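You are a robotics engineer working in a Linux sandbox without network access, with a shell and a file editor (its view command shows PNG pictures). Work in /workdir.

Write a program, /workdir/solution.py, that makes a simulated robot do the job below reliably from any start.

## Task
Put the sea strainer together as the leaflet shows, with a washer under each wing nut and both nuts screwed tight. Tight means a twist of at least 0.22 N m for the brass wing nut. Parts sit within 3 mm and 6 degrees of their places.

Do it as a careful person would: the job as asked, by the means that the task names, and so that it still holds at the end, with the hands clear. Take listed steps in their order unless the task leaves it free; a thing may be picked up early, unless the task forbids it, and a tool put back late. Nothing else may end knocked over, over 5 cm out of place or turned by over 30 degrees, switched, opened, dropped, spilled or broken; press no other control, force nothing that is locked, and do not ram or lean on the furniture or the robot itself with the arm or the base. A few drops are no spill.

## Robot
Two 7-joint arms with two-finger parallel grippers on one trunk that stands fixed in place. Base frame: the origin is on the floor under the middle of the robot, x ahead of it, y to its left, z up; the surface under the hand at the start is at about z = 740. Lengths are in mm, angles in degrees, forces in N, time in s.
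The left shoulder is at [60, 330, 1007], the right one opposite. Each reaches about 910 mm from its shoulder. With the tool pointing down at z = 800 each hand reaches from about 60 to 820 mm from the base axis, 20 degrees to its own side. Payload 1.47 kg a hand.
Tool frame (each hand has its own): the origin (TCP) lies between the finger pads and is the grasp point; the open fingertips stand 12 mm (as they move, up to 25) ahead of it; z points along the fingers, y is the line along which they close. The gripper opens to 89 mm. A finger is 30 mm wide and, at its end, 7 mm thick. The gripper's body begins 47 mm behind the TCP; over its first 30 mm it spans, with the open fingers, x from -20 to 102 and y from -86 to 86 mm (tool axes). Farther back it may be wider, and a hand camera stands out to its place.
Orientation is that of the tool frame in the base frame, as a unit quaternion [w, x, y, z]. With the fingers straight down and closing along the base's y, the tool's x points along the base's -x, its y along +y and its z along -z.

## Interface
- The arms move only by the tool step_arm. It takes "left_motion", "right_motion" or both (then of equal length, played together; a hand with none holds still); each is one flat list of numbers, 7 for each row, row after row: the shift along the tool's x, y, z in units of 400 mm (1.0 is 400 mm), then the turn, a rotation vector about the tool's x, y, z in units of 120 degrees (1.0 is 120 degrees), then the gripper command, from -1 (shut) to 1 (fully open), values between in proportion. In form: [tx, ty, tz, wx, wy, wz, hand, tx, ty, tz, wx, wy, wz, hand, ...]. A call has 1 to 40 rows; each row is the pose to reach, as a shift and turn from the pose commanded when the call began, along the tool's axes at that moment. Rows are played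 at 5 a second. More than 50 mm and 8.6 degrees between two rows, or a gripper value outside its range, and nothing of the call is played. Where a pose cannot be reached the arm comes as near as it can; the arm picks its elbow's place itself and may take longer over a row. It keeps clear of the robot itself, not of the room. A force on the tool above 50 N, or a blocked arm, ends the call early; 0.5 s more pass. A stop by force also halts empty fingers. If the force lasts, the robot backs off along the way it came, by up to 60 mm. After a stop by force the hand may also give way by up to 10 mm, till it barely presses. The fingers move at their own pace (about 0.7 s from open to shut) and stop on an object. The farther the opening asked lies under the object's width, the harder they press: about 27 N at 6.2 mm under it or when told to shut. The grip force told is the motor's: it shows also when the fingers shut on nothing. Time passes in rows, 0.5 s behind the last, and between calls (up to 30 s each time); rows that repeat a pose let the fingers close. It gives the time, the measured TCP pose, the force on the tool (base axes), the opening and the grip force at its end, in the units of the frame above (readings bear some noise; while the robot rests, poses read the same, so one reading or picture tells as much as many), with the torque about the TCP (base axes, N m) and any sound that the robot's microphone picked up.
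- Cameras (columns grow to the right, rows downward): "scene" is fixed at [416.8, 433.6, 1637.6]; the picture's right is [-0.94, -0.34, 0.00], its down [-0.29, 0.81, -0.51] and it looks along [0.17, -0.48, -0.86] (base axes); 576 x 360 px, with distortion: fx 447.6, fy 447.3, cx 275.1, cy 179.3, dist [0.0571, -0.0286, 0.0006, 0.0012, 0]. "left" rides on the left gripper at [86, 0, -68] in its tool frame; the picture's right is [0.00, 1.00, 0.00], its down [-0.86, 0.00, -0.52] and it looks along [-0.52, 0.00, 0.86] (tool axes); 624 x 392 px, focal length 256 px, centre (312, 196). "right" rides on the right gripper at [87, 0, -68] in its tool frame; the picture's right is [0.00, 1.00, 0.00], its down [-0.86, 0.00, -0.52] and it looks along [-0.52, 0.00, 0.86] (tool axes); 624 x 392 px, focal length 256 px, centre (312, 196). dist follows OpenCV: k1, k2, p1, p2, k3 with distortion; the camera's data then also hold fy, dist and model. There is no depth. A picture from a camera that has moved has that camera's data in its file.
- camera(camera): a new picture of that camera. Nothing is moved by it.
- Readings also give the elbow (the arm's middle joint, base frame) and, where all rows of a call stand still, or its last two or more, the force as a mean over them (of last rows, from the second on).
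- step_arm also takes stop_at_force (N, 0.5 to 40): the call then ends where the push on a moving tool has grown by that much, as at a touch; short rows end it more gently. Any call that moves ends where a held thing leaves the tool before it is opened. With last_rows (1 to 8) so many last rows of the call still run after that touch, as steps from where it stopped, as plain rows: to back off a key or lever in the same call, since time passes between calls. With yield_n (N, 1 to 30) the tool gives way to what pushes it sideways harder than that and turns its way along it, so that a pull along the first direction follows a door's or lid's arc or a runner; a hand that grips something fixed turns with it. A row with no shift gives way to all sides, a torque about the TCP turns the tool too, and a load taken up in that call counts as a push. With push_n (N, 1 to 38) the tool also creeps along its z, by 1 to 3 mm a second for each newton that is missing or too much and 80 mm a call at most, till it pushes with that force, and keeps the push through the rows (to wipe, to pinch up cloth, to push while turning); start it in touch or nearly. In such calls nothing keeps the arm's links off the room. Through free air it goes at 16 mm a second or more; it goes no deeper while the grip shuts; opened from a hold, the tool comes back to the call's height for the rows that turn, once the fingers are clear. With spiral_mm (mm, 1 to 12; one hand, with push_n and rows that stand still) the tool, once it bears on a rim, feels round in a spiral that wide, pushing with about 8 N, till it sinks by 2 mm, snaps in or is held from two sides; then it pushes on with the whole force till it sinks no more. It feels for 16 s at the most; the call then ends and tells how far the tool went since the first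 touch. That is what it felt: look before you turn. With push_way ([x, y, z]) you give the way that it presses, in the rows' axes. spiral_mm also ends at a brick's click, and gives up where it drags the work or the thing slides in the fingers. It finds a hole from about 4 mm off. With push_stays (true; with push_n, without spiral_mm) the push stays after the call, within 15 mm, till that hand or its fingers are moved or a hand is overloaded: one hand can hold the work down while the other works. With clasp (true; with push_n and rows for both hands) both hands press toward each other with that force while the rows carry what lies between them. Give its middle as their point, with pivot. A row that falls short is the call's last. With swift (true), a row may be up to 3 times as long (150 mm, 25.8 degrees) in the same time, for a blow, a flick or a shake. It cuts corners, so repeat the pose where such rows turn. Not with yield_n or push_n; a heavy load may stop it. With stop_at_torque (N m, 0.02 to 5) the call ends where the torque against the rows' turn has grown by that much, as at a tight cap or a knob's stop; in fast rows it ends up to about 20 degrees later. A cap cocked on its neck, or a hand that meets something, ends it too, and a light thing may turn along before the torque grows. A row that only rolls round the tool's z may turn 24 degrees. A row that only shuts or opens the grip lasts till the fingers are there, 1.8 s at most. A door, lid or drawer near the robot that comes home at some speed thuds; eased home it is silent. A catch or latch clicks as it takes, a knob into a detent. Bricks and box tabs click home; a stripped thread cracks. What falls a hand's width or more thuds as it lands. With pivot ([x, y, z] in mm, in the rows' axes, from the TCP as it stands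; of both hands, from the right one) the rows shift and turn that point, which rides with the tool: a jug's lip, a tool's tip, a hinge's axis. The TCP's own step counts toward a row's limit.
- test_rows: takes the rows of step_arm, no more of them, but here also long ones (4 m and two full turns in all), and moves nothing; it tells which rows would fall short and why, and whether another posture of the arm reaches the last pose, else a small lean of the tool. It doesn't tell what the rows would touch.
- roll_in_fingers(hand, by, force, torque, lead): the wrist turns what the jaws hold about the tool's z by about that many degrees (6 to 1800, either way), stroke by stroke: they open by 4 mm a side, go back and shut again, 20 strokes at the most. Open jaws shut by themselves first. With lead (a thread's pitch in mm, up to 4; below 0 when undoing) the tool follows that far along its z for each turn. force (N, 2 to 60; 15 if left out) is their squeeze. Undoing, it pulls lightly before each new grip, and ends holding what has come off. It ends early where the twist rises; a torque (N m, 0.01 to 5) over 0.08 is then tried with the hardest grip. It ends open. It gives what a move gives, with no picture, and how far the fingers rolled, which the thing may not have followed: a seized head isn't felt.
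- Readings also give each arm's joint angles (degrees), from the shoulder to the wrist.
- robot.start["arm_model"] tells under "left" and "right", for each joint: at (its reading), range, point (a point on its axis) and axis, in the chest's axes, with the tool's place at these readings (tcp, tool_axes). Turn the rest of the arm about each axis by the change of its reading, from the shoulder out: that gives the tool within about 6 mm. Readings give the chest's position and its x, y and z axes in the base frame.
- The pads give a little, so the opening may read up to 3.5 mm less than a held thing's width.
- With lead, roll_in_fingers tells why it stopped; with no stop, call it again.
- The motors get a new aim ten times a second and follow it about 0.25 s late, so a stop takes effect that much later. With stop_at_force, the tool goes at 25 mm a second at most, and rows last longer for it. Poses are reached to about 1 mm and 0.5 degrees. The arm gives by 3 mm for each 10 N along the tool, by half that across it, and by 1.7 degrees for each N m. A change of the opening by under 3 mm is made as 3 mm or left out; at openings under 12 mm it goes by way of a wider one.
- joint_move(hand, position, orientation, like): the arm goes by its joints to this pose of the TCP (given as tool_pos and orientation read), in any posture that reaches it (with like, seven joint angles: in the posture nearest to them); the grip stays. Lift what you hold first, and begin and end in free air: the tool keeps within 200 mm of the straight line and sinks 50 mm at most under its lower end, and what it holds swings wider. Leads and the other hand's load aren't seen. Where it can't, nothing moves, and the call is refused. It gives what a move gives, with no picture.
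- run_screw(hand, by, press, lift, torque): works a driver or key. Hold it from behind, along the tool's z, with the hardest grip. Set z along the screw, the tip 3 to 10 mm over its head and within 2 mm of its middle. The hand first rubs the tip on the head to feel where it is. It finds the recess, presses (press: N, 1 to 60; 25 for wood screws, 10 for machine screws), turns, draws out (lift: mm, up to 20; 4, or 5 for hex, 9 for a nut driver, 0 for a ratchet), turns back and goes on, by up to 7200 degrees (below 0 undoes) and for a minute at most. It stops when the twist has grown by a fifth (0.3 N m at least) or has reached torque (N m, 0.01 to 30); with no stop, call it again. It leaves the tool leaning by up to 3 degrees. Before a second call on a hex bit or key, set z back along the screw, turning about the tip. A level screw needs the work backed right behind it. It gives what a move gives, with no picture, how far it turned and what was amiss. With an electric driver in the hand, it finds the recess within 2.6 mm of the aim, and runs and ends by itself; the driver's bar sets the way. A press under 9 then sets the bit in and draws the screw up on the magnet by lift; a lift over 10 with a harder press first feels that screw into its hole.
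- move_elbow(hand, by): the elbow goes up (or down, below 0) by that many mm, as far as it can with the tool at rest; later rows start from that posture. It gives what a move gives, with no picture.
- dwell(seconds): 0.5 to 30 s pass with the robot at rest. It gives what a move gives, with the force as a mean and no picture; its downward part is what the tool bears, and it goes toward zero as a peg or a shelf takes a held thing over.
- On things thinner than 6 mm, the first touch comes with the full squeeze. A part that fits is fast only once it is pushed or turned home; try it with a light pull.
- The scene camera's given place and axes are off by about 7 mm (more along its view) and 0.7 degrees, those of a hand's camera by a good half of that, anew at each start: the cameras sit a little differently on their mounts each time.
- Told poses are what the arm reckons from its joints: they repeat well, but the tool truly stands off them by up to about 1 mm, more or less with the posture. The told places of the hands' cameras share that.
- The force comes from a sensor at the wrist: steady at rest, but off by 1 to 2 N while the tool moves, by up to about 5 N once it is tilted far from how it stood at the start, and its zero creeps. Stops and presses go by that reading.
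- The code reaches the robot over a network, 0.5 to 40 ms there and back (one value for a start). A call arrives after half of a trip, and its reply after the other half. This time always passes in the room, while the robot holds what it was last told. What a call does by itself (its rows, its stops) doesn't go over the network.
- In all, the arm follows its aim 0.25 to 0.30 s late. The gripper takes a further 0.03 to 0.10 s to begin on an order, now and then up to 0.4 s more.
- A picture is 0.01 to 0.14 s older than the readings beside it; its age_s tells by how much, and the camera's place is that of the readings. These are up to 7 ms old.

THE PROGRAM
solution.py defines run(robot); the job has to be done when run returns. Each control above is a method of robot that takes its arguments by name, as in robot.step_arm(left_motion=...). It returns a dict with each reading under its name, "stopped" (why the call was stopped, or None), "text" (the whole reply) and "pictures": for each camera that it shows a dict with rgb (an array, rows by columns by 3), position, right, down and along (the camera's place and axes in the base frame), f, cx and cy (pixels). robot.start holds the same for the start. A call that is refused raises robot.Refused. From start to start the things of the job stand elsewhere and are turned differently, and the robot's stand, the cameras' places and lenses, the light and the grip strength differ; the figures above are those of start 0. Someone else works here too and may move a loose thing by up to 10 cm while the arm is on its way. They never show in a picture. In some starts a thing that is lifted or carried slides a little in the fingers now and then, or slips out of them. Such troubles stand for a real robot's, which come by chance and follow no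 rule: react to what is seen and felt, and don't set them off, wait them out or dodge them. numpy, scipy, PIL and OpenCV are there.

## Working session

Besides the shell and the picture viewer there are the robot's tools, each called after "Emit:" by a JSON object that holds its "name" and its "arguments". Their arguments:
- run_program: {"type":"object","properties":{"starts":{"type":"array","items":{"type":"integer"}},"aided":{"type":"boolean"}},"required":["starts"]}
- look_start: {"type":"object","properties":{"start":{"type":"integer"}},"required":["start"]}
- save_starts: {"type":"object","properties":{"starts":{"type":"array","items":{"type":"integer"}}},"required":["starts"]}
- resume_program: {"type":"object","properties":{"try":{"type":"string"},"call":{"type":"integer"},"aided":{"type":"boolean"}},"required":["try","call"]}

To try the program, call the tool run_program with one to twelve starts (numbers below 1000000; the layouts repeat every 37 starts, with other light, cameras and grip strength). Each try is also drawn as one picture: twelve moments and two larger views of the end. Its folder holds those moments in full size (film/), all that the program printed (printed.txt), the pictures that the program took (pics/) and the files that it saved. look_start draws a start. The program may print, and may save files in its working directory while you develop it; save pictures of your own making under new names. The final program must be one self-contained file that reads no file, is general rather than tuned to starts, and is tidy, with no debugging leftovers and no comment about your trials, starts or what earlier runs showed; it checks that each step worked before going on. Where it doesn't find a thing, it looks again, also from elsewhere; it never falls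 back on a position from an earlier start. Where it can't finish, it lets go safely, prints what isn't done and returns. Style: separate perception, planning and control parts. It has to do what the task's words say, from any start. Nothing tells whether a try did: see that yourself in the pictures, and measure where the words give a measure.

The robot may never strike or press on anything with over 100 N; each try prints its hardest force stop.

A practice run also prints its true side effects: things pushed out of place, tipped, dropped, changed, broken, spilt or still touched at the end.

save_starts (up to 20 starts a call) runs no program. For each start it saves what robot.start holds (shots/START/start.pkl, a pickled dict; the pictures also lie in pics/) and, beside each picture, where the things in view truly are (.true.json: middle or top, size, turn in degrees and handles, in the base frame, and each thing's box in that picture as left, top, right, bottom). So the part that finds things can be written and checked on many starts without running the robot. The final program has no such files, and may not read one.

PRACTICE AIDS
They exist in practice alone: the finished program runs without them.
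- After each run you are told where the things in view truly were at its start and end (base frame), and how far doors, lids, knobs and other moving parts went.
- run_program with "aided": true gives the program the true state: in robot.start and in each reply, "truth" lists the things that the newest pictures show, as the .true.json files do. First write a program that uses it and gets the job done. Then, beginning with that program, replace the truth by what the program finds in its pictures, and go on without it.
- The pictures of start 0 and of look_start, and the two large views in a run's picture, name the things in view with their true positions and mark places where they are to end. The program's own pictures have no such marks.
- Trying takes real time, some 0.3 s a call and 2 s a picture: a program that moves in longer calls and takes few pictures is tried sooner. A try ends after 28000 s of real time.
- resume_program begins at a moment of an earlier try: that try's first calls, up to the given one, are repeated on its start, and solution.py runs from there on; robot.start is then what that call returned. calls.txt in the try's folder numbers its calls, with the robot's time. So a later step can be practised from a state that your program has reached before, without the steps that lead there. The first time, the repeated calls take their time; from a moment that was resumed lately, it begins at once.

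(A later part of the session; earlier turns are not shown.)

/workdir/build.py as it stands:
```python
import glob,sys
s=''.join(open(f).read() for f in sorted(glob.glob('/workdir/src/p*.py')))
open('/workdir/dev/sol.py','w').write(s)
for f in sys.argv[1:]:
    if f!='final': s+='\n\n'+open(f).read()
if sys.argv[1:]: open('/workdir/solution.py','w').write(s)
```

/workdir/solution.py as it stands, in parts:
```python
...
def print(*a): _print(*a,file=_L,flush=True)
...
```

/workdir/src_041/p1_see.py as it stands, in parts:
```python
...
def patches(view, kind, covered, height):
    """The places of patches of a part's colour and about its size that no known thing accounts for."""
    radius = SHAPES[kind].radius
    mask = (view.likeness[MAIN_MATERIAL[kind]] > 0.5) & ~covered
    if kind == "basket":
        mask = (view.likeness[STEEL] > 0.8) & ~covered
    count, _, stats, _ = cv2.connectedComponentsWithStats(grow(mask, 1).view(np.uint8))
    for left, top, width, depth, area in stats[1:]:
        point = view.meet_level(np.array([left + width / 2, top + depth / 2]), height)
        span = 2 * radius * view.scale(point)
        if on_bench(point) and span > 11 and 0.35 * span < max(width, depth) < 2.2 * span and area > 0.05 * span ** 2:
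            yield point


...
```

```bash
cd /workdir; cat src/p4_ctl.py
```

```text
# ======================================================================================
# Control: one arm
# ======================================================================================

class Setback(Exception):
    """A step did not go as planned; it may be tried again."""


class Unfinished(Exception):
    """The job cannot be taken any further."""


Load = namedtuple("Load", "part grip width")


def nearest_on(path, tool):
    """The pose on a path of straight pieces that lies nearest to a tool's place."""
    options = []
    for start, end in zip(path, path[1:]):
        way = end[:3, 3] - start[:3, 3]
        share = np.clip(np.dot(tool[:3, 3] - start[:3, 3], way) / (np.dot(way, way) + 1e-9), 0, 1)
        options.append(shift(*way * share) @ start @ turn(*rotation_vector(inverse(start) @ end) * share))
    return min(options, key=lambda option: norm(option[:3, 3] - tool[:3, 3]))


class Arm:
    """Plays moves on one arm and keeps its last readings, its commanded pose and what it holds."""

    def __init__(self, robot, hand, camera):
        self.robot, self.hand, self.camera = robot, hand, camera
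        self.readings = robot.start
        self.aim, self.gap_aim = self.tool, FULLY_OPEN
        self.load = None
        self.parked = False

    def _reading(self, name):
        return np.array(self.readings[f"{self.hand}_{name}"], float)

    @property
    def tool(self):
        w, x, y, z = self._reading("orientation")
        return pose(Rotation.from_quat([x, y, z, w]).as_matrix(), self._reading("tool_pos"))

    @property
    def gap(self):
        return float(self._reading("finger_gap"))

    @property
    def squeeze(self):
        return float(self._reading("grip_force"))

    @property
    def force(self):
        return self._reading("force")

    @property
    def twist(self):
        """The torque that works against a clockwise turn about the upright."""
        return float(self._reading("torque")[2])

    @property
    def joints(self):
        return self._reading("joint angles")

    @property
    def roll(self):
        """The commanded roll, on the same winding as the wrist's last joint."""
        wound = self.joints[6] + 180.0
        return wound + wrap(roll_of(self.hand, self.aim) - wound)

    @property
    def spare_turn(self):
        """How far the wrist can still turn clockwise."""
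        return ROLL_RANGE[1] - self.roll if self.hand == "right" else self.roll - ROLL_RANGE[0]

    @property
    def twisted(self):
        """Whether the arm has drifted far from the posture that plans count on: elbow up, wrist bent down."""
        return bool((abs(self.joints[[0, 2, 4]]) > (130, 80, 110)).any() or self.joints[5] < -15)

    def raise_elbow(self):
        for _ in range(3):
            before = self.joints
            if before[1] < 15 or not 35 < abs(before[2]) < 120:
                break
            self.readings = self.robot.move_elbow(hand=self.hand, by=150)
            self.aim = self.tool
            if abs(self.joints[2] - before[2]) < 3:
                break

    def untwist(self, tool):
        """Goes by the joints to a pose high beside the trunk, in the plain posture."""
        x, y, z, w = map(float, Rotation.from_matrix(tool[:3, :3]).as_quat())
        plain = [-22.0, -45.0, 0.0, 135.0, 0.0, 90.0, float(roll_of(self.hand, tool)) - 180.0]
        try:
            self.readings = self.robot.joint_move(hand=self.hand, position=tool[:3, 3].tolist(),
                                                  orientation=[w, x, y, z], like=plain)
        except self.robot.Refused:
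            return
        self.aim = self.tool

    def view(self, picture=None):
        picture = picture or self.robot.camera(camera=self.hand)["pictures"][self.hand]
        return View(picture, self.camera, self.tool, self.gap)

    def _rows(self, tools):
        rows, turned = [], np.zeros(3)
        for tool in tools:
            step = inverse(self.aim) @ tool
            vector = rotation_vector(step)
            way = unit(vector if norm(vector) > 1e-6 else turned)
            turned = min((vector + laps * 360 * way for laps in (0, 1, -1)), key=lambda option: norm(option - turned))
            rows += [*(step[:3, 3] / 400), *(turned / 120), np.clip(self.gap_aim / 44.5 - 1, -1, 1)]
        return {f"{self.hand}_motion": [float(value) for value in rows]}

    def steps(self, legs, pace):
        """Cuts legs, each a list of poses, into rows of even length."""
        rows, last = [], self.aim
        for leg in legs:
            knots = [last] + list(leg)
            moves = [(b[:3, 3] - a[:3, 3], rotation_vector(inverse(a) @ b)) for a, b in zip(knots, knots[1:])]
            ends = np.cumsum([max(norm(way) / pace, norm(vector) / 8.0, 1e-9) for way, vector in moves])
            if ends[-1] > 1e-3:
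                count = int(np.ceil(ends[-1]))
                for mark in np.interp(np.linspace(0, ends[-1], count + 1)[1:], np.r_[0, ends], np.arange(len(knots))):
                    i = min(int(mark), len(moves) - 1)
                    rows.append(shift(*moves[i][0] * (mark - i)) @ knots[i] @ turn(*moves[i][1] * (mark - i)))
            last = knots[-1]
        return rows or [last]

    def play(self, tools, **options):
        """Plays rows; returns whether a touch or a twist that was asked to end them did so."""
        self.parked = False
        resumed = 0
        while tools:
            turns_far = len(tools) > 20 and norm(rotation_vector(inverse(self.aim) @ tools[20])) >= 80
            chunk = tools[:20 if turns_far else 40]
            try:
                self.readings = self.robot.step_arm(**self._rows(chunk), **options)
            except self.robot.Refused as refusal:
                raise Setback(f"a move was refused: {refusal}") from refusal
            stop = self.readings["stopped"]
            if stop and "row's line" in stop:
                self.aim = nearest_on([self.aim] + chunk, self.tool)
            else:
                self.aim = self.tool if stop or norm(self.tool[:3, 3] - chunk[-1][:3, 3]) > 8 else chunk[-1]
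            if stop and "left the tool" in stop:
                if self.load and not self.holds():
                    raise Setback(f"the {self.load.part.kind} slipped out of the fingers")
                resumed += 1
                if resumed > 6:
                    raise Setback("the hand keeps stopping")
                steps = inverse(self.aim) @ np.array(chunk)
                reached = np.argmin([norm(step[:3, 3]) + norm(rotation_vector(step)) for step in steps])
                tools = self.steps([[tools[reached]]], 25.0) + tools[reached + 1:]
            elif stop and ("asked" in stop or "spiral_mm" in options and "limit" not in stop):
                return True
            elif stop:
                raise Setback(f"the {self.hand} arm was stopped: {stop}")
            else:
                tools = tools[len(chunk):]
        return False

    def holds(self):
        return self.gap > 0.5 * self.load.width and self.squeeze > 0.3

    def reaches(self, legs):
        rows = self.steps(legs, 150.0)
        rows = rows[::-max(len(rows) // 12, 1)][::-1]
        return "fall short" not in self.robot.test_rows(**self._rows(rows))["text"]

    def follow(self, legs, pace=45.0):
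        goal = legs[-1][-1]
        self.play(self.steps(legs, pace))
        miss, self.aim = inverse(goal) @ self.tool, self.tool
        if norm(miss[:3, 3]) > 8 or norm(rotation_vector(miss)) > 5:
            raise Setback(f"the {self.hand} arm fell short of its pose")

    def move(self, goal, pace=25.0):
        self.follow([[goal]], pace)

    def lower(self, goal, force=4.0, pace=2.5, last=4.0):
        """Goes straight to a pose, the last millimetres very slowly; returns whether it touched on the way."""
        way = goal[:3, 3] - self.aim[:3, 3]
        rows = self.steps([[shift(*-unit(way) * min(last, norm(way))) @ goal]], pace)
        count = int(np.ceil(min(last, norm(way)) / 0.9))
        rows += [shift(*(rows[-1][:3, 3] - goal[:3, 3]) * share) @ goal for share in np.linspace(1, 0, count + 1)[1:]]
        return self.play(rows, stop_at_force=force)

    def set_gap(self, gap):
        self.gap_aim = gap
        self.play([self.aim] * 2)

    def press(self, tools, force, **options):
        """Plays rows while pressing straight down."""
        way = [float(value) for value in -self.aim[2, :3]]
        self.play(tools, push_n=force, push_way=way, **options)
        self.aim = shift(z=-0.3 * force) @ self.tool

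    def spin_rows(self, angle, pace, sink=0.0):
        count = int(np.ceil(abs(angle) / pace))
        return [self.aim @ shift(z=sink * share) @ turn(z=angle * share) for share in np.linspace(0, 1, count + 1)[1:]]

    def wind_up(self, tight):
        """Turns clockwise, at last in small steps, till the half-closed fingers hold a twist at rest."""
        rest, place = self.twist, self.tool[:3, 3]
        self.play(self.spin_rows(self.spare_turn - 30, 2.5), stop_at_torque=0.8 * tight)
        while self.twist - rest < tight or self.gap < self.gap_aim - 3:
            if self.spare_turn < 5 or norm(self.tool[:3, 3] - place) > 3.0:
                return False
            self.play(self.spin_rows(4.0, 2.0))
        return True
```

```bash
cd /workdir; sed -n 1,320p src/p5_job.py
```

```text
# ======================================================================================
# The job
# ======================================================================================

TIGHT_TWIST, SNUG_TWIST = 0.36, 0.14
STUDS = (1, -1)
FORK_GAP, FORK_CLEAR_GAP, FORK_PLAY = 13.0, 49.0, 17.0
ODD_WIDTHS = {"nut": (12, 43), "basket": (5, 27)}  # a nut or the basket's tab may turn while the fingers close


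class Job:
    def __init__(self, robot):
        self.world = World()
        self.arms = {hand: Arm(robot, hand, self.world.cameras[hand]) for hand in HANDS}
        self.first_views = {hand: arm.view(robot.start["pictures"][hand]) for hand, arm in self.arms.items()}
        self.tight = set()

    # ---- getting about ----

    def travel(self, arm, goal, gap=None):
        """Takes a hand to a pose over all obstacles; returns False if it finds no way there."""
        for other in self.arms.values():
            if other is not arm:
                self.park(other)
        if arm.twisted:
            self.park(arm)
        arrived = self._go(arm, goal, gap)
        if arrived:
            arm.raise_elbow()
        return arrived

    def _go(self, arm, goal, gap):
        load = arm.load and load_points(arm.load.part.kind, arm.load.grip)
        space = Space(self.world, arm.load and arm.load.part)
        legs = route(arm.hand, arm.aim, arm.roll, goal, space, arm.gap, load)
        aside = not legs and way_out(self.world, arm.hand, arm.aim, arm.gap, arm.load and arm.load.part, load)
        if aside:
            arm.follow(aside, 12.0)
            legs = route(arm.hand, arm.aim, arm.roll, goal, space, arm.gap, load)
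        if legs and gap is not None and abs(gap - arm.gap_aim) > 1:
            risen = legs[0][0]
            legs = route(arm.hand, risen, arm.roll, goal, space, gap)
            legs = legs and [[risen]] + legs
            if not legs or not arm.reaches(legs):
                return False
            if norm(legs[1][0][:3, 3] - arm.aim[:3, 3]) > 2:
                arm.follow(legs[:2])
            arm.gap_aim, legs = gap, legs[2:]
        elif not legs or not arm.reaches(legs):
            return False
        arm.follow(legs, 30.0 if arm.load else 45.0)
        return True

    def park(self, arm):
        """Takes a hand out of the other's way, to its own side, and puts its arm's posture right."""
        if arm.parked:
            return
        spot = (300.0, 430.0 * SIDE[arm.hand], TABLE_Z + Ground.TALLEST + 55)
        roll = np.clip(arm.roll, 60, 290)
        tools = [tool_pose(arm.hand, spot, turned, lean) for lean in (0, 30, 60) for turned in (roll, 130.0)]
        if not any(self._go(arm, tool, None if arm.load else FULLY_OPEN) for tool in tools):
            raise Setback(f"the {arm.hand} arm found no way aside")
        if arm.twisted or abs(arm.joints[2]) > 25 or lean_of(arm.aim) > 10:
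            arm.untwist(tools[0])
        arm.parked = True

    def hand_cost(self, hand, tools):
        arm = self.arms[hand]
        return 6.0 * arm.parked + 0.03 * abs(roll_of(hand, tools) - arm.roll)

    # ---- looking ----

    def look(self, arm):
        view = arm.view()
        if arm.load:
            arm.load.part.pose = view.tool @ arm.load.grip
        self.world.update(view)
        return view

    def view_of(self, point, distance, hands=HANDS, roll=None, aside=0.0):
        """Brings a camera to look at a point; returns its arm, or None."""
        space = Space(self.world)
        options = [(cost + 8 * self.arms[hand].parked, hand, tool) for hand in hands for cost, tool in
                   viewpoints(hand, point, distance, space, self.arms[hand].roll if roll is None else roll, aside)[:3]]
        for _, hand, tool in sorted(options, key=lambda option: option[0]):
            if self.travel(self.arms[hand], tool, FULLY_OPEN):
                return self.arms[hand]
        return None

    def survey(self):
        """Finds the body, learns from it how each camera sits, and takes stock of the bench."""
        world = self.world
        for view in self.first_views.values():
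            world.spot_body(view)
        for point in self.search_points():
            if world.body_rating > 0.3:
                break
            arm = self.view_of(point, 330.0)
            if arm:
                world.spot_body(arm.view())
        if world.body is None:
            raise Unfinished("the strainer's body was not found")
        poses, views = [], []
        for hand in HANDS:
            own = []
            for roll, distance, aside in ((45, 240, 0), (125, 170, 70), (215, 200, -80), (295, 120, 0), (170, 260, 40)):
                if self.view_of(apply(world.body, (0, 0, 80)), distance, [hand], roll, aside):
                    own.append(self.arms[hand].view())
                    world.spot_body(own[-1])
                if len(own) == 4:
                    break
            poses.append(calibrate(own, world.body, []) if own else None)
            views += own
        if any(place is None for place in poses):
            raise Unfinished("the cameras could not be calibrated on the body")
        step = inverse(poses[0]) @ poses[1]
        world.body = poses[0] @ shift(*step[:3, 3] / 2) @ turn(z=wrap(rotation_vector(step)[2], 180) / 2)
        views = list(self.first_views.values()) + views
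        world.leaflet = find_leaflet(views)
        if world.leaflet is not None:
            world.ground.add_leaflet(world.leaflet)
        for view in views:
            world.update(view)

    def search_points(self):
        points = [np.array([x, y, TABLE_Z]) for x in (420.0, 620.0, 820.0) for y in (-440.0, -220.0, 0.0, 220.0, 440.0)]
        return sorted(points, key=lambda point: (point[1] > 0, norm(point - (620, 0, TABLE_Z))))

    def search_rounds(self, kind):
        """Looks to take in turn, as arguments of view_of, each lot with the point that it surrounds, if any."""
        def round_about(place):
            if place is not None:
                point = np.array([*place[:2], TABLE_Z + 50 * world.by_body(place)])
                yield point, [(point, 160.0, HANDS, roll) for roll in (None, 60, 180, 300)]

        world, centre = self.world, self.world.body[:3, 3]
        world.hints.pop(kind, None)
        for part in world.missing(kind):
            yield from round_about(part.last_place)
        hand = seating_hand(world, "lid", None)
        for first in (45, 0):
            yield centre, [(centre + apply(turn(z=side), (45, 0, 30)), 130.0, [hand], roll_from(hand, centre, side))
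                           for side in range(first, 360, 90)]
            yield None, [(point, 210.0, HANDS, 240 - 4 * first) for point in self.search_points()]
            yield from round_about(world.best_hint(kind))
            world.ruled_out.clear()

    def find(self, kind):
        """The loose parts of a kind whose places are known; searches the bench while there are none."""
        world, views = self.world, []
        for near, looks in self.search_rounds(kind):
            for look in looks:
                if world.loose(kind):
                    return world.loose(kind)
                arm = self.view_of(*look)
                if arm:
                    view = self.look(arm)
                    views = [] if near is None else views[-7:] + [view]
            if len(views) > 1 and not world.loose(kind):
                world.find_askew(world.missing(kind)[0], views, near)
        if not world.loose(kind):
            raise Unfinished(f"no {kind} was found")
        return world.loose(kind)

    # ---- taking and putting down ----

    def approach(self, kind, stud):
        """Brings a hand over a part, looking and planning anew as it nears; returns the plan.

        Returns None if a part turns out to lie in its place already.
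        """
        last, stage, stalls = None, 0, 0
        for part in self.world.loose(kind):
            if part.misses % 4 >= 2:
                (self.draw_out if part.misses % 2 else self.study)(part)
        for _ in range(12):
            for part in self.find(kind):
                arm = self.world.near_seat(part, stud) and not part.inspected and self.view_of(part.middle, 70.0)
                if arm:
                    return self.confirm(arm, part, stud)
            options = [plan for part in self.find(kind) for plan in plans(self.world, part, stud, self.hand_cost)[:4]]
            options.sort(key=lambda plan: plan.cost - 25 * self._continues(plan, last))
            if stage == 2 and options and self._continues(options[0], last):
                return options[0]
            near = (options and last and options[0].hand == last.hand
                    and norm(options[0].part.middle - last.tool[:3, 3]) < 130)
            stage = min(stage, 1) if near else 0
            last = next((plan for plan in options if self.hover(plan, (105.0, 52.0)[stage])), None)
            if last:
                self.look(self.arms[last.hand])
                stage += 1
            elif stalls < 4:
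                (self.draw_out if stalls % 2 else self.study)(self.find(kind)[-(stalls // 2)])
                stalls += 1
            else:
                self.world.distrust(self.find(kind)[0])
                break
        raise Setback(f"no hand got a good way to the {kind}")

    def hover(self, plan, height):
        """Holds the open hand that high over a part, turned as for its grip; returns whether it got there."""
        top = apply(plan.part.pose, SHAPES[plan.part.kind].points)[:, 2].max()
        over = shift(z=max(top + height - plan.entry[2, 3], 25.0)) @ plan.entry
        over = shift(z=max(8 - Space(self.world).clearance(plan.hand, over, FULLY_OPEN), 0)) @ over
        if self.travel(self.arms[plan.hand], over, FULLY_OPEN):
            return True
        plan.part.failed_grips.append(plan.tool)
        return False

    @staticmethod
    def _continues(plan, last):
        if last is None or plan.hand != last.hand:
            return False
        step = inverse(last.tool) @ plan.tool
        return bool(norm(step[:3, 3]) < 9 and norm(rotation_vector(step)) < 12)

    def study(self, part):
        """Looks at a part and what surrounds it from three sides, and fits it anew."""
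        point, views = part.middle, []
        for roll in (60, 180, 300):
            arm = self.view_of(point, 140.0, roll=roll)
            if arm:
                views.append(self.look(arm))
        if len(views) > 1:
            self.world.find_askew(part, views, point)

    def wipe(self, arm, tool, way, force, pace):
        """Sets the shut fingertips down at a pose and draws them along a way; returns whether they got there."""
        if not self.travel(arm, shift(z=14) @ tool, 0.0):
            return False
        arm.lower(shift(z=-6) @ tool, pace=2.0, last=8.0)
        if arm.tool[2, 3] - tool[2, 3] < 5:
            arm.press(arm.steps([[shift(*way) @ arm.aim]], pace), force)
        arm.move(shift(z=30) @ arm.aim, 10.0)
        return True

    def draw_out(self, part):
        """Draws a washer or a nut that lies on the bench top away from what hems it in."""
        if part.pose is None or part.middle[2] > TABLE_Z + {"washer": 7, "nut": 20}.get(part.kind, -np.inf):
            return
        for hand, tool, way in drags(self.world, part)[:4]:
            if self.wipe(self.arms[hand], tool, way, 4.0, 2.0):
                part.put(shift(*way) @ part.pose)
                part.failed_grips = []
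                return

    def reach_in(self, plan):
        """Brings the fingers down on both sides of a part."""
        arm, part, pinch = self.arms[plan.hand], plan.part, plan.pinch
        top = apply(part.pose, SHAPES[part.kind].points)[:, 2].max()
        tips = apply(plan.tool, hand_points(round(pinch.opening))[0])[:, 2].min()
        arm.gap_aim = pinch.opening
        arm.follow([[shift(z=arm.aim[2, 3] - plan.entry[2, 3]) @ plan.entry],
                    [shift(z=max(top + 5 - tips, 6)) @ plan.entry]], 12.0)
        if norm(plan.entry[:3, 3] - plan.tool[:3, 3]) > 1 and any(
                arm.lower(shift(z=2.5) @ tool, pace=4.0) for tool in (plan.entry, plan.tool)):
            arm.move(shift(z=6) @ plan.entry, 8.0)
            raise Setback(f"a finger met something beside the {part.kind}")
        to_touch = tips < TABLE_Z + 1.5 or pinch.press > 0
        arm.lower(shift(z=-2.5 * to_touch) @ plan.tool, last=6.0 if to_touch else 2.0)
        if arm.tool[2, 3] - plan.tool[2, 3] > pinch.slack + 0.3 * min(len(part.failed_grips) - 1, 3):
            raise Setback(f"a finger met something over the {part.kind}")

    @staticmethod
    def close_on(arm, pinch):
        if pinch.press:
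            for arm.gap_aim in (pinch.opening, 0.0):
                arm.press([arm.aim] * 6, pinch.press)
        else:
            arm.set_gap(0.0)

    def take(self, plan):
        """Grips a part, lifts it a little and finds how it sits in the fingers."""
        arm, part, pinch = self.arms[plan.hand], plan.part, plan.pinch
        part.failed_grips.append(plan.tool)
        part.misses += 1
        self.reach_in(plan)
        self.close_on(arm, pinch)
        width, off = arm.gap, inverse(arm.tool) @ plan.tool
        least, most = ODD_WIDTHS.get(part.kind, (0, 0))
        if abs(width - pinch.width) < min(4.5, 0.6 * pinch.width) or least < width < most:
            part.state, part.misses = HELD, 0
            arm.load = Load(part, shift(off[0, 3], 0, off[2, 3]) @ inverse(plan.tool) @ part.pose, width)
        else:
            arm.set_gap(pinch.opening)
        if norm(plan.entry[:3, 3] - plan.tool[:3, 3]) > 1:
            arm.follow([[shift(z=3) @ plan.tool], [shift(z=3) @ plan.entry]], 6.0)
        if not arm.load:
            part.views = []
            if part.score < FOUND_SCORE:
                part.forget()
            raise Setback(f"the fingers did not close on the {part.kind}")
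        self.lift(arm, plan.seats)

    def lift(self, arm, to_seat):
        """Raises a gripped part clear of its surroundings; puts it back if it sticks, or sags too much to be seated."""
        part, grip, width = arm.load
        freeing = [move @ arm.aim for move in unhooking(self.world, part)]
        room = Space(self.world, part).clearance(arm.hand, freeing[-1], width, apply(grip, SHAPES[part.kind].points))
        stuck = arm.play(arm.steps([[tool] for tool in freeing] + [[shift(z=16 + max(-room, 0)) @ freeing[-1]]], 5.0),
                         stop_at_force=12.0)
        if not stuck:
            self.check_load(arm)
        sags = part.kind == "seal" and tilt(inverse(grip) @ arm.load.grip) > 5
        if stuck or (sags and to_seat and len(part.failed_grips) < 4):
            failed, arm.load = part.failed_grips, arm.load._replace(grip=grip)
            arm.lower(nearest_on(freeing[:1] + freeing, arm.aim))
            self.let_go(arm)
            part.failed_grips = failed
            raise Setback(f"the {part.kind} did not come up well")

    def check_load(self, arm):
        """Makes sure that the hand still holds its part and measures how; returns the view."""
        part = arm.load.part
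        if not arm.holds():
            raise Setback(f"the {part.kind} slipped out of the fingers")
        view = arm.view()
        found = self.world.in_hand(part, view, arm.load.grip)
```

```bash
cd /workdir; sed -n 320,620p src/p5_job.py
```

```text
        found = self.world.in_hand(part, view, arm.load.grip)
        if found.score > 0.35:
            arm.load = arm.load._replace(grip=inverse(view.tool) @ found.pose)
        part.put(view.tool @ arm.load.grip)
        return view

    def let_go(self, arm, by=14.0):
        """Opens the fingers; the part is then taken to be where it was held."""
        part, grip, width = arm.load
        arm.load, part.state, part.failed_grips, part.inspected = None, LOOSE, [], False
        part.put(arm.tool @ grip)
        arm.set_gap(min(max(width, arm.gap) + by, FULLY_OPEN))

    def set_down(self, arm, stud):
        """Stands the held part on a free spot, as upright as the hand can."""
        part, grip, _ = arm.load
        for tool in itertools.islice(set_down_tools(self.world, part, stud, grip, arm.gap, arm.hand), 0, 40, 2):
            if self.travel(arm, shift(z=45) @ tool):
                break
        else:
            raise Setback(f"no free spot was in reach for the {part.kind}")
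        if not arm.lower(shift(z=14) @ tool, pace=4.5, last=1.0):
            arm.lower(shift(z=-8) @ tool, force=3.0, pace=1.6, last=1.0)
        self.let_go(arm, 16.0)
        if tilt(part.pose) < 40:
            part.put(shift(*part.pose[:2, 3], TABLE_Z) @ turn(*swing(part.pose[:3, 2], UP)) @ pose(part.pose[:3, :3]))
        arm.follow([[shift(z=3) @ arm.aim @ shift(z=-24)], [shift(z=35) @ arm.aim @ shift(z=-24)]], 12.0)

    def recover(self, setback):
        print(f"Trying again: {setback}.")
        self.free_hands()

    def free_hands(self):
        """Puts down what a hand still holds, and forgets the place of a part that fell."""
        for arm in self.arms.values():
            if arm.load and arm.holds():
                try:
                    self.set_down(arm, None)
                except Setback:
                    pass
            if arm.load and not arm.holds():
                part, grip, width = arm.load
                arm.load = None
                part.put(arm.tool @ grip)
                part.forget()
                arm.set_gap(min(width + 16, FULLY_OPEN))
            if arm.load:
                raise Unfinished(f"the {arm.load.part.kind} could not be put down")

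    # ---- putting a part in its place ----

    def line_up(self, arm, stud):
        """Holds the part over its seat; returns the tool pose that seats it, or None if the hand cannot."""
        world, part = self.world, arm.load.part
        rise = shift(z=HOVER_HEIGHT - SEAT_HEIGHT[part.kind] - RELEASE_HEIGHT.get(part.kind, 0.0))
        goal, offset = None, np.eye(4)
        for _ in range(5):
            def nearness(tools):
                return (0.03 if goal is None else 0.5) * abs(roll_of(arm.hand, tools) - arm.roll)

            space = Space(world, part)
            tool, _ = best_seat_tool(world, space, part.kind, stud, arm.load.grip, arm.gap + 10, arm.hand, nearness)
            if tool is None:
                return None
            tool = offset @ tool
            if goal is None:
                if not self.travel(arm, rise @ tool):
                    return None
            else:
                step = inverse(rise @ goal) @ rise @ tool
                if norm(step[:3, 3]) < 2.5 and norm(rotation_vector(step)) < 2.5:
                    return tool
                arm.follow([[shift(z=4) @ rise @ tool], [rise @ tool]], 12.0)
            goal = tool
            offset = world.body_in(self.check_load(arm)) @ inverse(world.body)
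        return goal

    def insert(self, arm, tool):
        """Lowers the held part to its seat, feeling for the way in if it catches; returns whether it got there."""
        kind = arm.load.part.kind
        entry = shift(z={"basket": 22.0, "seal": 7.0, "lid": 12.0}.get(kind, STUD_TOP + 2.5 - SEAT_HEIGHT[kind]
                                                                   - RELEASE_HEIGHT.get(kind, 0.0))) @ tool
        end = shift(z=0.0 if kind == "washer" else -3.0) @ tool
        allowed = {"yoke": 4.0, "washer": 5.0, "nut": 6.0}.get(kind, 3.0)
        arm.move(shift(z=arm.aim[2, 3] - tool[2, 3]) @ tool, 10.0)
        if not arm.lower(entry, pace=4.5, last=1.0):
            arm.lower(end, pace=1.5, last=1.0)
        if arm.tool[2, 3] - tool[2, 3] > allowed and kind != "seal":
            arm.press([arm.aim] * 5, 5.0, spiral_mm=3.0)
            if kind == "basket":
                arm.move(pose(tool[:3, :3], (*tool[:2, 3], arm.tool[2, 3])), 2.0)
        return arm.tool[2, 3] - tool[2, 3] < allowed

    def seat(self, arm, stud):
        """Puts the held part in its place; returns False if this grip does not allow it."""
        part = arm.load.part
        for _ in range(3):
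            tool = self.line_up(arm, stud)
            if tool is None:
                return False
            if self.insert(arm, tool):
                break
            arm.move(shift(z=TABLE_Z + HOVER_HEIGHT + 4 - (arm.tool @ arm.load.grip)[2, 3]) @ arm.aim, 8.0)
            self.check_load(arm)
        else:
            raise Setback(f"the {part.kind} did not go into its place")
        if part.kind == "nut":
            arm.press(starting_turn(arm.hand, arm.aim, arm.aim @ arm.load.grip, min(200.0, arm.spare_turn)), 4.0)
        self.let_go(arm, 10.0 if part.kind == "seal" else 14.0)
        arm.move(shift(z=30) @ arm.aim, 15.0)
        arm.set_gap(FULLY_OPEN if part.kind != "seal" else arm.gap_aim)
        self.confirm(arm, part, stud)
        return True

    def inspect(self, arm, part):
        """Looks at a part on the body, in doubt from two sides; returns its pose in its seat's frame, or None."""
        offsets = []
        for further in (False, True):
            if further and not self.view_of(part.pose[:3, 3], 70.0, [arm.hand], 80.0 if arm.roll > 170 else 260.0):
                break
            found, offset = self.world.on_seat(part, arm.view(), part.pose)
            if found.score > 0.4:
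                offsets.append(offset)
                if part.kind != "seal" and sits(part.kind, offset):
                    return offset
        return mean_pose(offsets) if offsets else None

    def nudge_seal(self, arm, offset):
        """Wipes a seal off the lip with the fingertips, toward its place."""
        seat = self.world.seat("seal")
        way = -seat[:3, :2] @ unit(offset[:2, 3])
        for tool in nudge_tools(arm.hand, seat @ offset, way):
            if self.wipe(arm, tool, way * (norm(offset[:2, 3]) + 2), 3.0, 0.7):
                arm.set_gap(FULLY_OPEN)
                return

    def confirm(self, arm, part, stud):
        """Makes sure that a part that lies on the body sits in its place."""
        kind, seat = part.kind, self.world.seat(part.kind, stud)
        height = part.pose[2, 3] - seat[2, 3] if kind == "nut" else 0.0
        part.put(seat @ shift(z=height) @ turn(z=bearing((inverse(seat) @ part.pose)[:3, 0])))
        part.stud, part.inspected = stud, True
        offset = self.inspect(arm, part)
        for _ in range(2):
            if kind == "seal" and offset is not None and rides(offset):
                self.nudge_seal(arm, offset)
                offset = self.inspect(arm, part)
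        if offset is not None and sits(kind, offset):
            part.state = SEATED
            part.put(seat @ offset if kind == "nut" else part.pose)
            return
        part.stud = None
        if offset is None:
            part.forget()
        else:
            part.put(seat @ offset, 0.7)
        raise Setback(f"the {kind} does not sit in its place")

    def install(self, kind, stud=None):
        """Gets one part from wherever it lies into its place."""
        for _ in range(20):
            try:
                plan = self.approach(kind, stud)
                if plan:
                    arm = self.arms[plan.hand]
                    self.take(plan)
                    if not (plan.seats and self.seat(arm, stud)):
                        self.set_down(arm, stud)
            except Setback as setback:
                self.recover(setback)
            if self.world.seated(kind, stud):
                return
        raise Unfinished(f"the {kind} could not be put in its place")

    # ---- screwing the nuts down ----

    def measure_nut(self, arm, nut):
        """Finds a nut's height and the bearing of its wings; returns its height over its seat."""
        seat = self.world.seat("nut", nut.stud)
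        view = arm.view()
        found, offset = self.world.on_seat(nut, view, nut.pose)
        if found.score < 0.5:
            found, offset = max((self.world.on_seat(nut, view, nut.pose @ turn(z=yaw)) for yaw in range(0, 180, 30)),
                                key=lambda result: result[0].score)
        if found.score > 0.35:
            nut.put(seat @ shift(z=offset[2, 3]) @ turn(z=bearing(offset[:3, 0])))
        return nut.pose[2, 3] - seat[2, 3]

    def straddle(self, nut):
        """Brings the open fingers down on both sides of a nut's wings; returns the arm."""
        arm = self.arms[seating_hand(self.world, "nut", nut.stud)]
        for height in (14.0, 0.0):
            wanted = stroke_rolls(arm.hand)[0] - 45 * SIDE[arm.hand]
            wings = SIDE[arm.hand] * (bearing(nut.pose[:3, 0]) - bearing(nut.pose[:3, 3] - SHOULDER[arm.hand]))
            tool = fork_tool(arm.hand, nut.pose, wanted + wrap(wings - wanted, 180))
            if tool is None or not self.travel(arm, shift(z=14.0) @ tool, FORK_CLEAR_GAP):
                raise Setback("a wing nut is out of reach")
            if height:
                self.measure_nut(arm, nut)
            elif arm.lower(tool, force=6.0):
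                raise Setback("a finger met something over a wing nut")
        return arm

    def stroke(self, arm, nut, turning):
        """Half closes the fingers on a nut's wings, turns it by the given move, and opens them again."""
        arm.set_gap(FORK_GAP)
        start, roll = arm.aim, arm.roll
        result = turning()
        turned = max(abs(arm.roll - roll) - FORK_PLAY, 0.0)
        sunk = shift(z=-turned / 360 * THREAD_PITCH)
        nut.put(sunk @ nut.pose @ turn(z=-turned))
        arm.move(sunk @ start @ turn(z=turned))
        arm.set_gap(FORK_CLEAR_GAP)
        return result

    def screw(self, stud, down_to, most=30):
        """Screws a nut down by half turns till it is that near its seat or snug; returns whether it is snug."""
        nut = self.world.seated("nut", stud)
        arm = self.straddle(nut)
        heights = [self.measure_nut(arm, nut)]
        while heights[-1] > down_to and len(heights) <= most:
            if len(heights) > 5 and heights[-6] - heights[-1] < 1.2:
                raise Setback("a wing nut does not go down its stud")
            if arm.spare_turn < 110:
                arm.play(arm.spin_rows(-180, 22.0))
            angle, pace = min(arm.spare_turn - 10, 180.0 + FORK_PLAY), 20.0 if heights[-1] > 0.3 else 6.0
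            resisted = self.stroke(arm, nut, lambda: arm.play(
                arm.spin_rows(angle, pace, angle / 360 * THREAD_PITCH), stop_at_torque=SNUG_TWIST))
            heights.append(self.measure_nut(arm, nut))
            if resisted and heights[-1] < 2.0:
                return True
            arm.move(shift(z=fork_tool(arm.hand, nut.pose, 170.0)[2, 3] - arm.aim[2, 3]) @ arm.aim)
        return False

    def tighten(self, stud):
        """Turns a snug nut on till it stands a twist well over the one that counts as tight."""
        nut = self.world.seated("nut", stud)
        arm = self.straddle(nut)
        self.tight.discard(stud)
        if not self.stroke(arm, nut, lambda: arm.wind_up(TIGHT_TWIST)):
            raise Setback("a wing nut is not tight yet")
        if abs(self.measure_nut(arm, nut)) > 3.5:
            raise Setback("a wing nut binds before it is down")
        self.tight.add(stud)

    def persist(self, step, *arguments):
        for _ in range(5):
            try:
                return step(*arguments)
            except Setback as setback:
                self.recover(setback)
        raise Unfinished("a wing nut could not be screwed down")

    def fasten(self):
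        """Runs both nuts down, so that the yoke stays level, and then tightens them in turn."""
        for stud in STUDS:
            self.install("nut", stud)
            self.persist(self.screw, stud, 0.3)
        for _ in range(12):
            higher = max(STUDS, key=lambda stud: self.world.seated("nut", stud).pose[2, 3])
            if self.persist(self.screw, higher, -5.0, 1):
                break
        for stud in (-higher, higher) * 2:
            self.persist(self.tighten, stud)

    # ---- the whole ----

    def assemble(self):
        self.survey()
        for kind in ("basket", "seal", "lid", "yoke"):
            self.install(kind)
        for stud in STUDS:
            self.install("washer", stud)
        self.fasten()

    def withdraw(self):
        self.free_hands()
        for arm in self.arms.values():
            self.park(arm)

    def left_undone(self):
        undone = [f"the {part.kind} is not in its place" for part in self.world.parts if part.state != SEATED]
        return undone + ["a wing nut is not tight"] * (2 - len(self.tight))


def run(robot):
    job = Job(robot)
    for step in (job.assemble, job.withdraw):
        try:
            step()
        except Exception as trouble:  # whatever went wrong, the hands are still to let go and withdraw
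            print(f"Stopped: {trouble}.")
    undone = job.left_undone()
    print("Not done: " + "; ".join(undone) + "." if undone else "The strainer is put together and both nuts are tight.")
```

```bash
cd /workdir; cp -r src src_042; python build.py final; python - <<'E'
import ast,re,collections
s=open('solution.py').read()
t=ast.parse(s)
names=collections.Counter(re.findall(r'[A-Za-z_]\w*',s))
for n in ast.walk(t):
    if isinstance(n,(ast.FunctionDef,ast.ClassDef)) and names[n.name]<2: print('unused def',n.name)
    if isinstance(n,ast.Name) and isinstance(n.ctx,ast.Store) and names[n.id]<2: print('unused name',n.id,n.lineno)
    if isinstance(n,ast.Attribute) and isinstance(n.ctx,ast.Store) and names[n.attr]<2: print('unused attr',n.attr,n.lineno)
    if isinstance(n,ast.FunctionDef):
        used={m.id for m in ast.walk(n) if isinstance(m,ast.Name) and isinstance(m.ctx,ast.Load)}
        for a in n.args.args:
            if a.arg not in used and a.arg!='self': print('unused arg',n.name,a.arg)
        for m in ast.walk(n):
            if isinstance(m,ast.Name) and isinstance(m.ctx,ast.Store) and m.id not in used and m.id!='_': print('unused local',n.name,m.id)
E
grep -n "truth\|open(\|imwrite\|pickle" solution.py; wc solution.py
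```

```text
unused local patches count
unused def run
  2379  14172 116420 solution.py
```

```bash
cd /workdir; sed -i 's/    count, _, stats, _ = cv2.connectedComponentsWithStats(grow(mask, 1).view(np.uint8))/    _, _, stats, _ = cv2.connectedComponentsWithStats(grow(mask, 1).view(np.uint8))/' src/p1_see.py; python build.py final; python -c "import solution"
```

```text
(no output)
```

Emit:
{"name": "run_program", "arguments": {"starts": [300,301,302,303,304,305], "aided": false}}

```text
start 300: the program ran to its end; ended at 752 s after 575 calls; force stops 0; side effects: none; picture: runs/043_start300/film.png
truly, at the start (base frame, mm): strainer basket middle [589.0, -146.0, 783.0], turned -157.0 degrees; lid seal middle [620.0, 217.0, 742.0], turned -78.0 degrees; clear lid middle [722.0, 57.0, 758.0], turned 138.0 degrees; lid yoke middle [831.0, -308.0, 748.0], turned -58.0 degrees; steel washer middle [685.0, -242.0, 749.0], turned -90.0 degrees; steel washer middle [685.0, -298.0, 749.0], turned -90.0 degrees; brass wing nut middle [577.0, -62.0, 749.0], turned 129.0 degrees; brass wing nut middle [605.0, -294.0, 749.0], turned 140.0 degrees
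truly, at the end (base frame, mm): lid seal middle [670.0, -90.0, 822.0], turned -124.0 degrees; clear lid middle [670.0, -91.0, 835.0], turned 135.0 degrees; lid yoke middle [670.0, -91.0, 835.0], turned 90.0 degrees; steel washer middle [671.0, -22.0, 840.0], turned 1.0 degrees; steel washer middle [671.0, -158.0, 840.0], turned 2.0 degrees; brass wing nut middle [670.0, -158.0, 852.0], turned -173.0 degrees; brass wing nut middle [670.0, -22.0, 852.0], turned -88.0 degrees
Trying again: a finger met something over the seal.
The strainer is put together and both nuts are tight.

start 301: the program ran to its end; ended at 762 s after 545 calls; force stops 0; side effects: none; picture: runs/043_start301/film.png
truly, at the start (base frame, mm): strainer basket middle [734.0, -101.0, 783.0], turned -38.0 degrees; lid seal middle [688.0, 132.0, 742.0], turned -90.0 degrees; clear lid middle [495.0, 238.0, 758.0], turned 153.0 degrees; lid yoke middle [718.0, -246.0, 752.0], turned -82.0 degrees; steel washer middle [635.0, -192.0, 749.0], turned -90.0 degrees; steel washer middle [635.0, -248.0, 749.0], turned -90.0 degrees; brass wing nut middle [491.0, -35.0, 749.0], turned -13.0 degrees; brass wing nut middle [910.0, -233.0, 749.0], turned -106.0 degrees
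truly, at the end (base frame, mm): lid seal middle [620.0, -40.0, 822.0], turned -106.0 degrees; clear lid middle [620.0, -40.0, 835.0], turned 167.0 degrees; lid yoke middle [620.0, -40.0, 835.0], turned -90.0 degrees; steel washer middle [620.0, -108.0, 840.0], turned -24.0 degrees; steel washer middle [621.0, 28.0, 840.0], turned 0.0 degrees; brass wing nut middle [620.0, 28.0, 852.0], turned -17.0 degrees; brass wing nut middle [620.0, -108.0, 852.0], turned 51.0 degrees
The strainer is put together and both nuts are tight.

start 302: the program ran to its end; ended at 813 s after 570 calls; force stops 0; side effects: none; picture: runs/043_start302/film.png
truly, at the start (base frame, mm): strainer basket middle [444.0, -158.0, 783.0], turned 174.0 degrees; lid seal middle [602.0, 210.0, 742.0], turned -92.0 degrees; clear lid middle [409.0, 139.0, 758.0], turned 137.0 degrees; lid yoke middle [682.0, -113.0, 749.0], turned -88.0 degrees; steel washer middle [585.0, -142.0, 749.0], turned -90.0 degrees; steel washer middle [585.0, -198.0, 749.0], turned -90.0 degrees; brass wing nut middle [541.0, -276.0, 749.0], turned 140.0 degrees; brass wing nut middle [448.0, 30.0, 749.0], turned 175.0 degrees
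truly, at the end (base frame, mm): lid seal middle [571.0, 10.0, 822.0], turned -105.0 degrees; clear lid middle [571.0, 9.0, 835.0], turned 136.0 degrees; lid yoke middle [571.0, 10.0, 835.0], turned -90.0 degrees; steel washer middle [571.0, -58.0, 840.0], turned -2.0 degrees; steel washer middle [571.0, 77.0, 840.0], turned 0.0 degrees; brass wing nut middle [570.0, 78.0, 852.0], turned -90.0 degrees; brass wing nut middle [570.0, -58.0, 852.0], turned -49.0 degrees
The strainer is put together and both nuts are tight.

start 303: the program ran to its end; ended at 875 s after 652 calls; force stops 0; side effects: none; picture: runs/043_start303/film.png
truly, at the start (base frame, mm): strainer basket middle [414.0, -11.0, 783.0], turned -134.0 degrees; lid seal middle [590.0, 312.0, 749.0], turned -90.0 degrees; clear lid middle [499.0, 168.0, 758.0], turned -105.0 degrees; lid yoke middle [715.0, -203.0, 746.0], turned -85.0 degrees; steel washer middle [585.0, -142.0, 749.0], turned -90.0 degrees; steel washer middle [585.0, -198.0, 749.0], turned -90.0 degrees; brass wing nut middle [496.0, -149.0, 749.0], turned 44.0 degrees; brass wing nut middle [529.0, -314.0, 749.0], turned 129.0 degrees
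truly, at the end (base frame, mm): lid seal middle [569.0, 10.0, 822.0], turned 108.0 degrees; clear lid middle [570.0, 10.0, 835.0], turned -123.0 degrees; lid yoke middle [570.0, 10.0, 835.0], turned -90.0 degrees; steel washer middle [570.0, -58.0, 840.0], turned 4.0 degrees; steel washer middle [571.0, 78.0, 840.0], turned -2.0 degrees; brass wing nut middle [570.0, -58.0, 852.0], turned -10.0 degrees; brass wing nut middle [570.0, 78.0, 852.0], turned -143.0 degrees
Trying again: the seal slipped out of the fingers.
Trying again: the lid slipped out of the fingers.
Trying again: the yoke slipped out of the fingers.
Trying again: the yoke did not come up well.
Trying again: the nut slipped out of the fingers.
The strainer is put together and both nuts are tight.

start 304: the program ran to its end; ended at 701 s after 524 calls; force stops 0; side effects: none; picture: runs/043_start304/film.png
truly, at the start (base frame, mm): strainer basket middle [729.0, 70.0, 783.0], turned 76.0 degrees; lid seal middle [620.0, 151.0, 748.0], turned -83.0 degrees; clear lid middle [716.0, -70.0, 758.0], turned 114.0 degrees; lid yoke middle [705.0, -235.0, 750.0], turned -114.0 degrees; steel washer middle [584.0, -241.0, 749.0], turned -92.0 degrees; steel washer middle [585.0, -298.0, 749.0], turned -90.0 degrees; brass wing nut middle [438.0, -169.0, 749.0], turned 110.0 degrees; brass wing nut middle [489.0, -293.0, 749.0], turned 103.0 degrees
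truly, at the end (base frame, mm): lid seal middle [570.0, -90.0, 822.0], turned -57.0 degrees; clear lid middle [569.0, -89.0, 835.0], turned 116.0 degrees; lid yoke middle [570.0, -90.0, 835.0], turned -91.0 degrees; brass wing nut middle [570.0, -158.0, 852.0], turned 69.0 degrees; brass wing nut middle [570.0, -22.0, 852.0], turned -143.0 degrees
Trying again: the fingers did not close on the seal.
The strainer is put together and both nuts are tight.

start 305: the program ran to its end; ended at 817 s after 618 calls; force stops 0; side effects: none; picture: runs/043_start305/film.png
truly, at the start (base frame, mm): strainer basket middle [611.0, 143.0, 783.0], turned -92.0 degrees; lid seal middle [547.0, 289.0, 742.0], turned -69.0 degrees; clear lid middle [732.0, 99.0, 758.0], turned -68.0 degrees; lid yoke middle [716.0, -307.0, 749.0], turned -93.0 degrees; steel washer middle [635.0, -192.0, 749.0], turned -90.0 degrees; steel washer middle [635.0, -247.0, 749.0], turned -90.0 degrees; brass wing nut middle [485.0, 131.0, 749.0], turned 110.0 degrees; brass wing nut middle [839.0, -278.0, 749.0], turned 148.0 degrees
truly, at the end (base frame, mm): lid seal middle [620.0, -41.0, 822.0], turned 160.0 degrees; clear lid middle [621.0, -40.0, 835.0], turned -86.0 degrees; lid yoke middle [621.0, -41.0, 835.0], turned -91.0 degrees; steel washer middle [621.0, -108.0, 840.0], turned 1.0 degrees; steel washer middle [620.0, 27.0, 840.0], turned 0.0 degrees; brass wing nut middle [620.0, -108.0, 852.0], turned -160.0 degrees; brass wing nut middle [620.0, 28.0, 852.0], turned -84.0 degrees
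Trying again: the seal slipped out of the fingers.
Trying again: a finger met something over the seal.
Trying again: the seal slipped out of the fingers.
Trying again: the nut slipped out of the fingers.
Trying again: the fingers did not close on the nut.
The strainer is put together and both nuts are tight.
```

View /workdir/runs/043_start304/film.png

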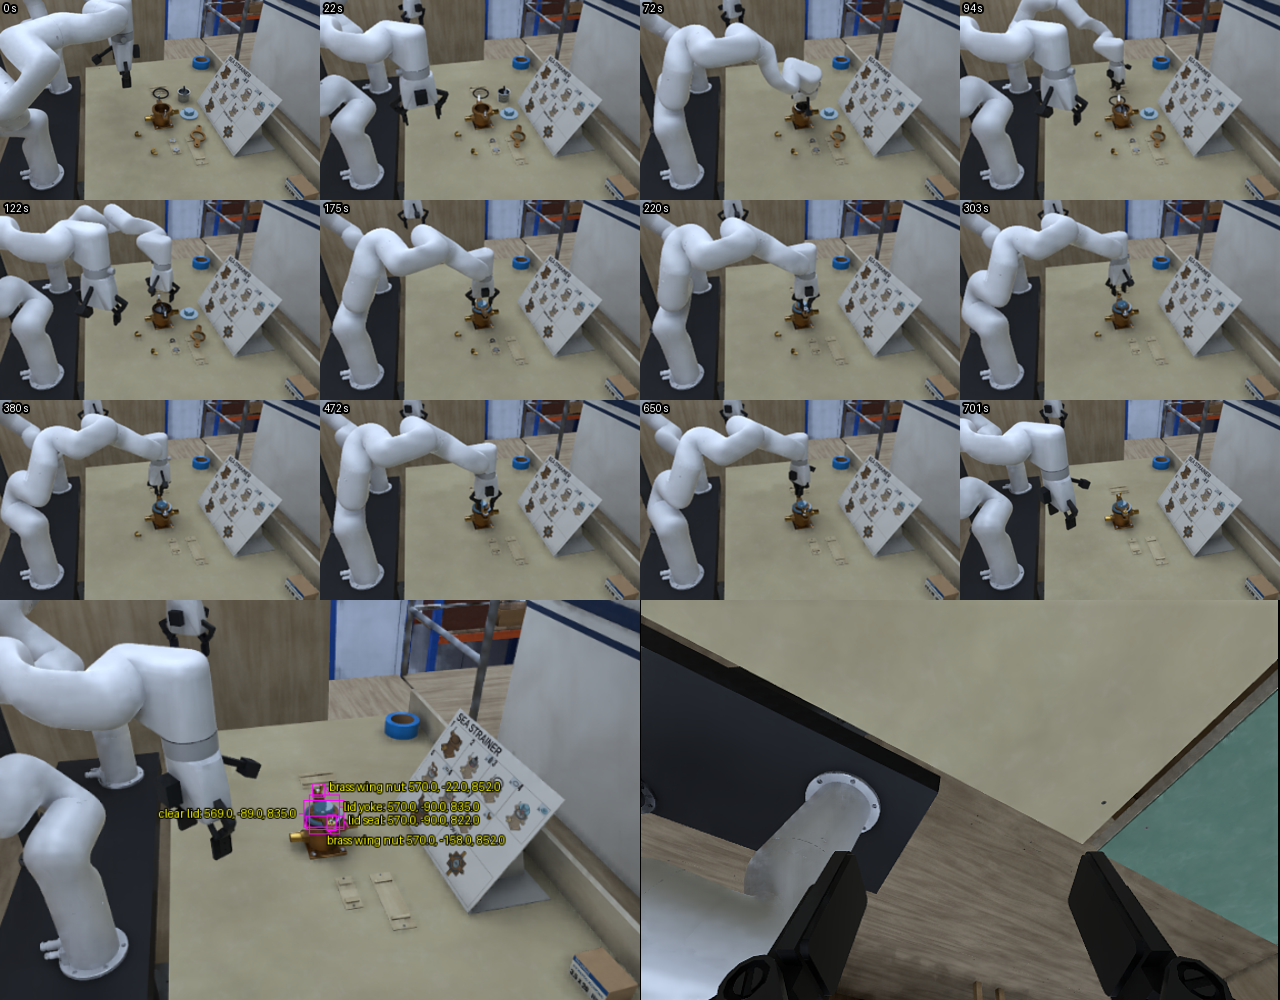

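```bash
cd /workdir; ls runs/043_start304 runs/043_start304/film; ls runs/043_start304/pics | tail -8; tail -30 runs/043_start304/calls.txt | cut -c1-260
```

```text
runs/043_start304:
calls.txt
film
film.png
pics
printed.txt
solution.py

runs/043_start304/film:
00_0s.png
01_22s.png
02_72s.png
03_94s.png
04_122s.png
05_175s.png
06_220s.png
07_303s.png
08_380s.png
09_472s.png
10_650s.png
11_701s.png
549_right.json
549_right.png
559_right.json
559_right.png
562_right.json
562_right.png
571_right.json
571_right.png
495 670.8 s step_arm
496 671.5 s step_arm
497 672.9 s step_arm
498 672.9 s camera
499 673.0 s test_rows
500 674.8 s step_arm
501 674.8 s camera
502 674.9 s test_rows
503 675.6 s step_arm
504 678.2 s step_arm
505 679.3 s step_arm
506 681.9 s step_arm
507 683.1 s step_arm
508 683.9 s step_arm
509 685.3 s step_arm
510 685.3 s camera
511 685.4 s test_rows
512 687.5 s step_arm
513 687.5 s camera
514 687.6 s test_rows
515 688.4 s step_arm
516 690.7 s step_arm
517 692.1 s step_arm
518 694.5 s step_arm
519 695.4 s step_arm
520 697.1 s step_arm
521 698.5 s step_arm
522 698.5 s camera
523 698.6 s test_rows
524 701.2 s step_arm
```

```bash
cd /workdir; cat > dev/ends.py <<'E'
import sys,glob,cv2,numpy as np
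rows=[]
for run in sys.argv[1:]:
    ps=sorted(p for p in glob.glob(f'/workdir/runs/{run}/pics/*.png') if 'scene' not in p)
    tiles=[]
    for p in (ps[-6],ps[-3]):
        im=cv2.imread(p)[110:330,170:450]
        im=cv2.resize(im,None,fx=1.4,fy=1.4,interpolation=cv2.INTER_CUBIC)
        cv2.putText(im,run[-8:]+' '+p.split('/')[-1],(4,16),0,0.5,(0,255,255),1)
        tiles.append(im)
    rows.append(np.hstack(tiles))
while len(rows)%2: rows.append(rows[0]*0)
cv2.imwrite('/workdir/dev/v/ends.png',np.vstack([np.hstack(rows[i:i+2]) for i in range(0,len(rows),2)]))
E
python dev/ends.py 043_start30{0,1,2,3,4,5}
```

```text
(no output)
```

View /workdir/dev/v/ends.png

```text
The path /workdir/dev/v/ends.png does not exist. Please provide a valid path.
```

```bash
cd /workdir; ls -d v dev/v; sed -i 's#/workdir/dev/v/#/workdir/v/#' dev/ends.py; python dev/ends.py 043_start30{0,1,2,3,4,5}; ls -la v/ends.png
```

```text
v
-rw-r--r-- 1 agent agent 1919297 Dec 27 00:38 v/ends.pngls: cannot access 'dev/v': No such file or directory
```

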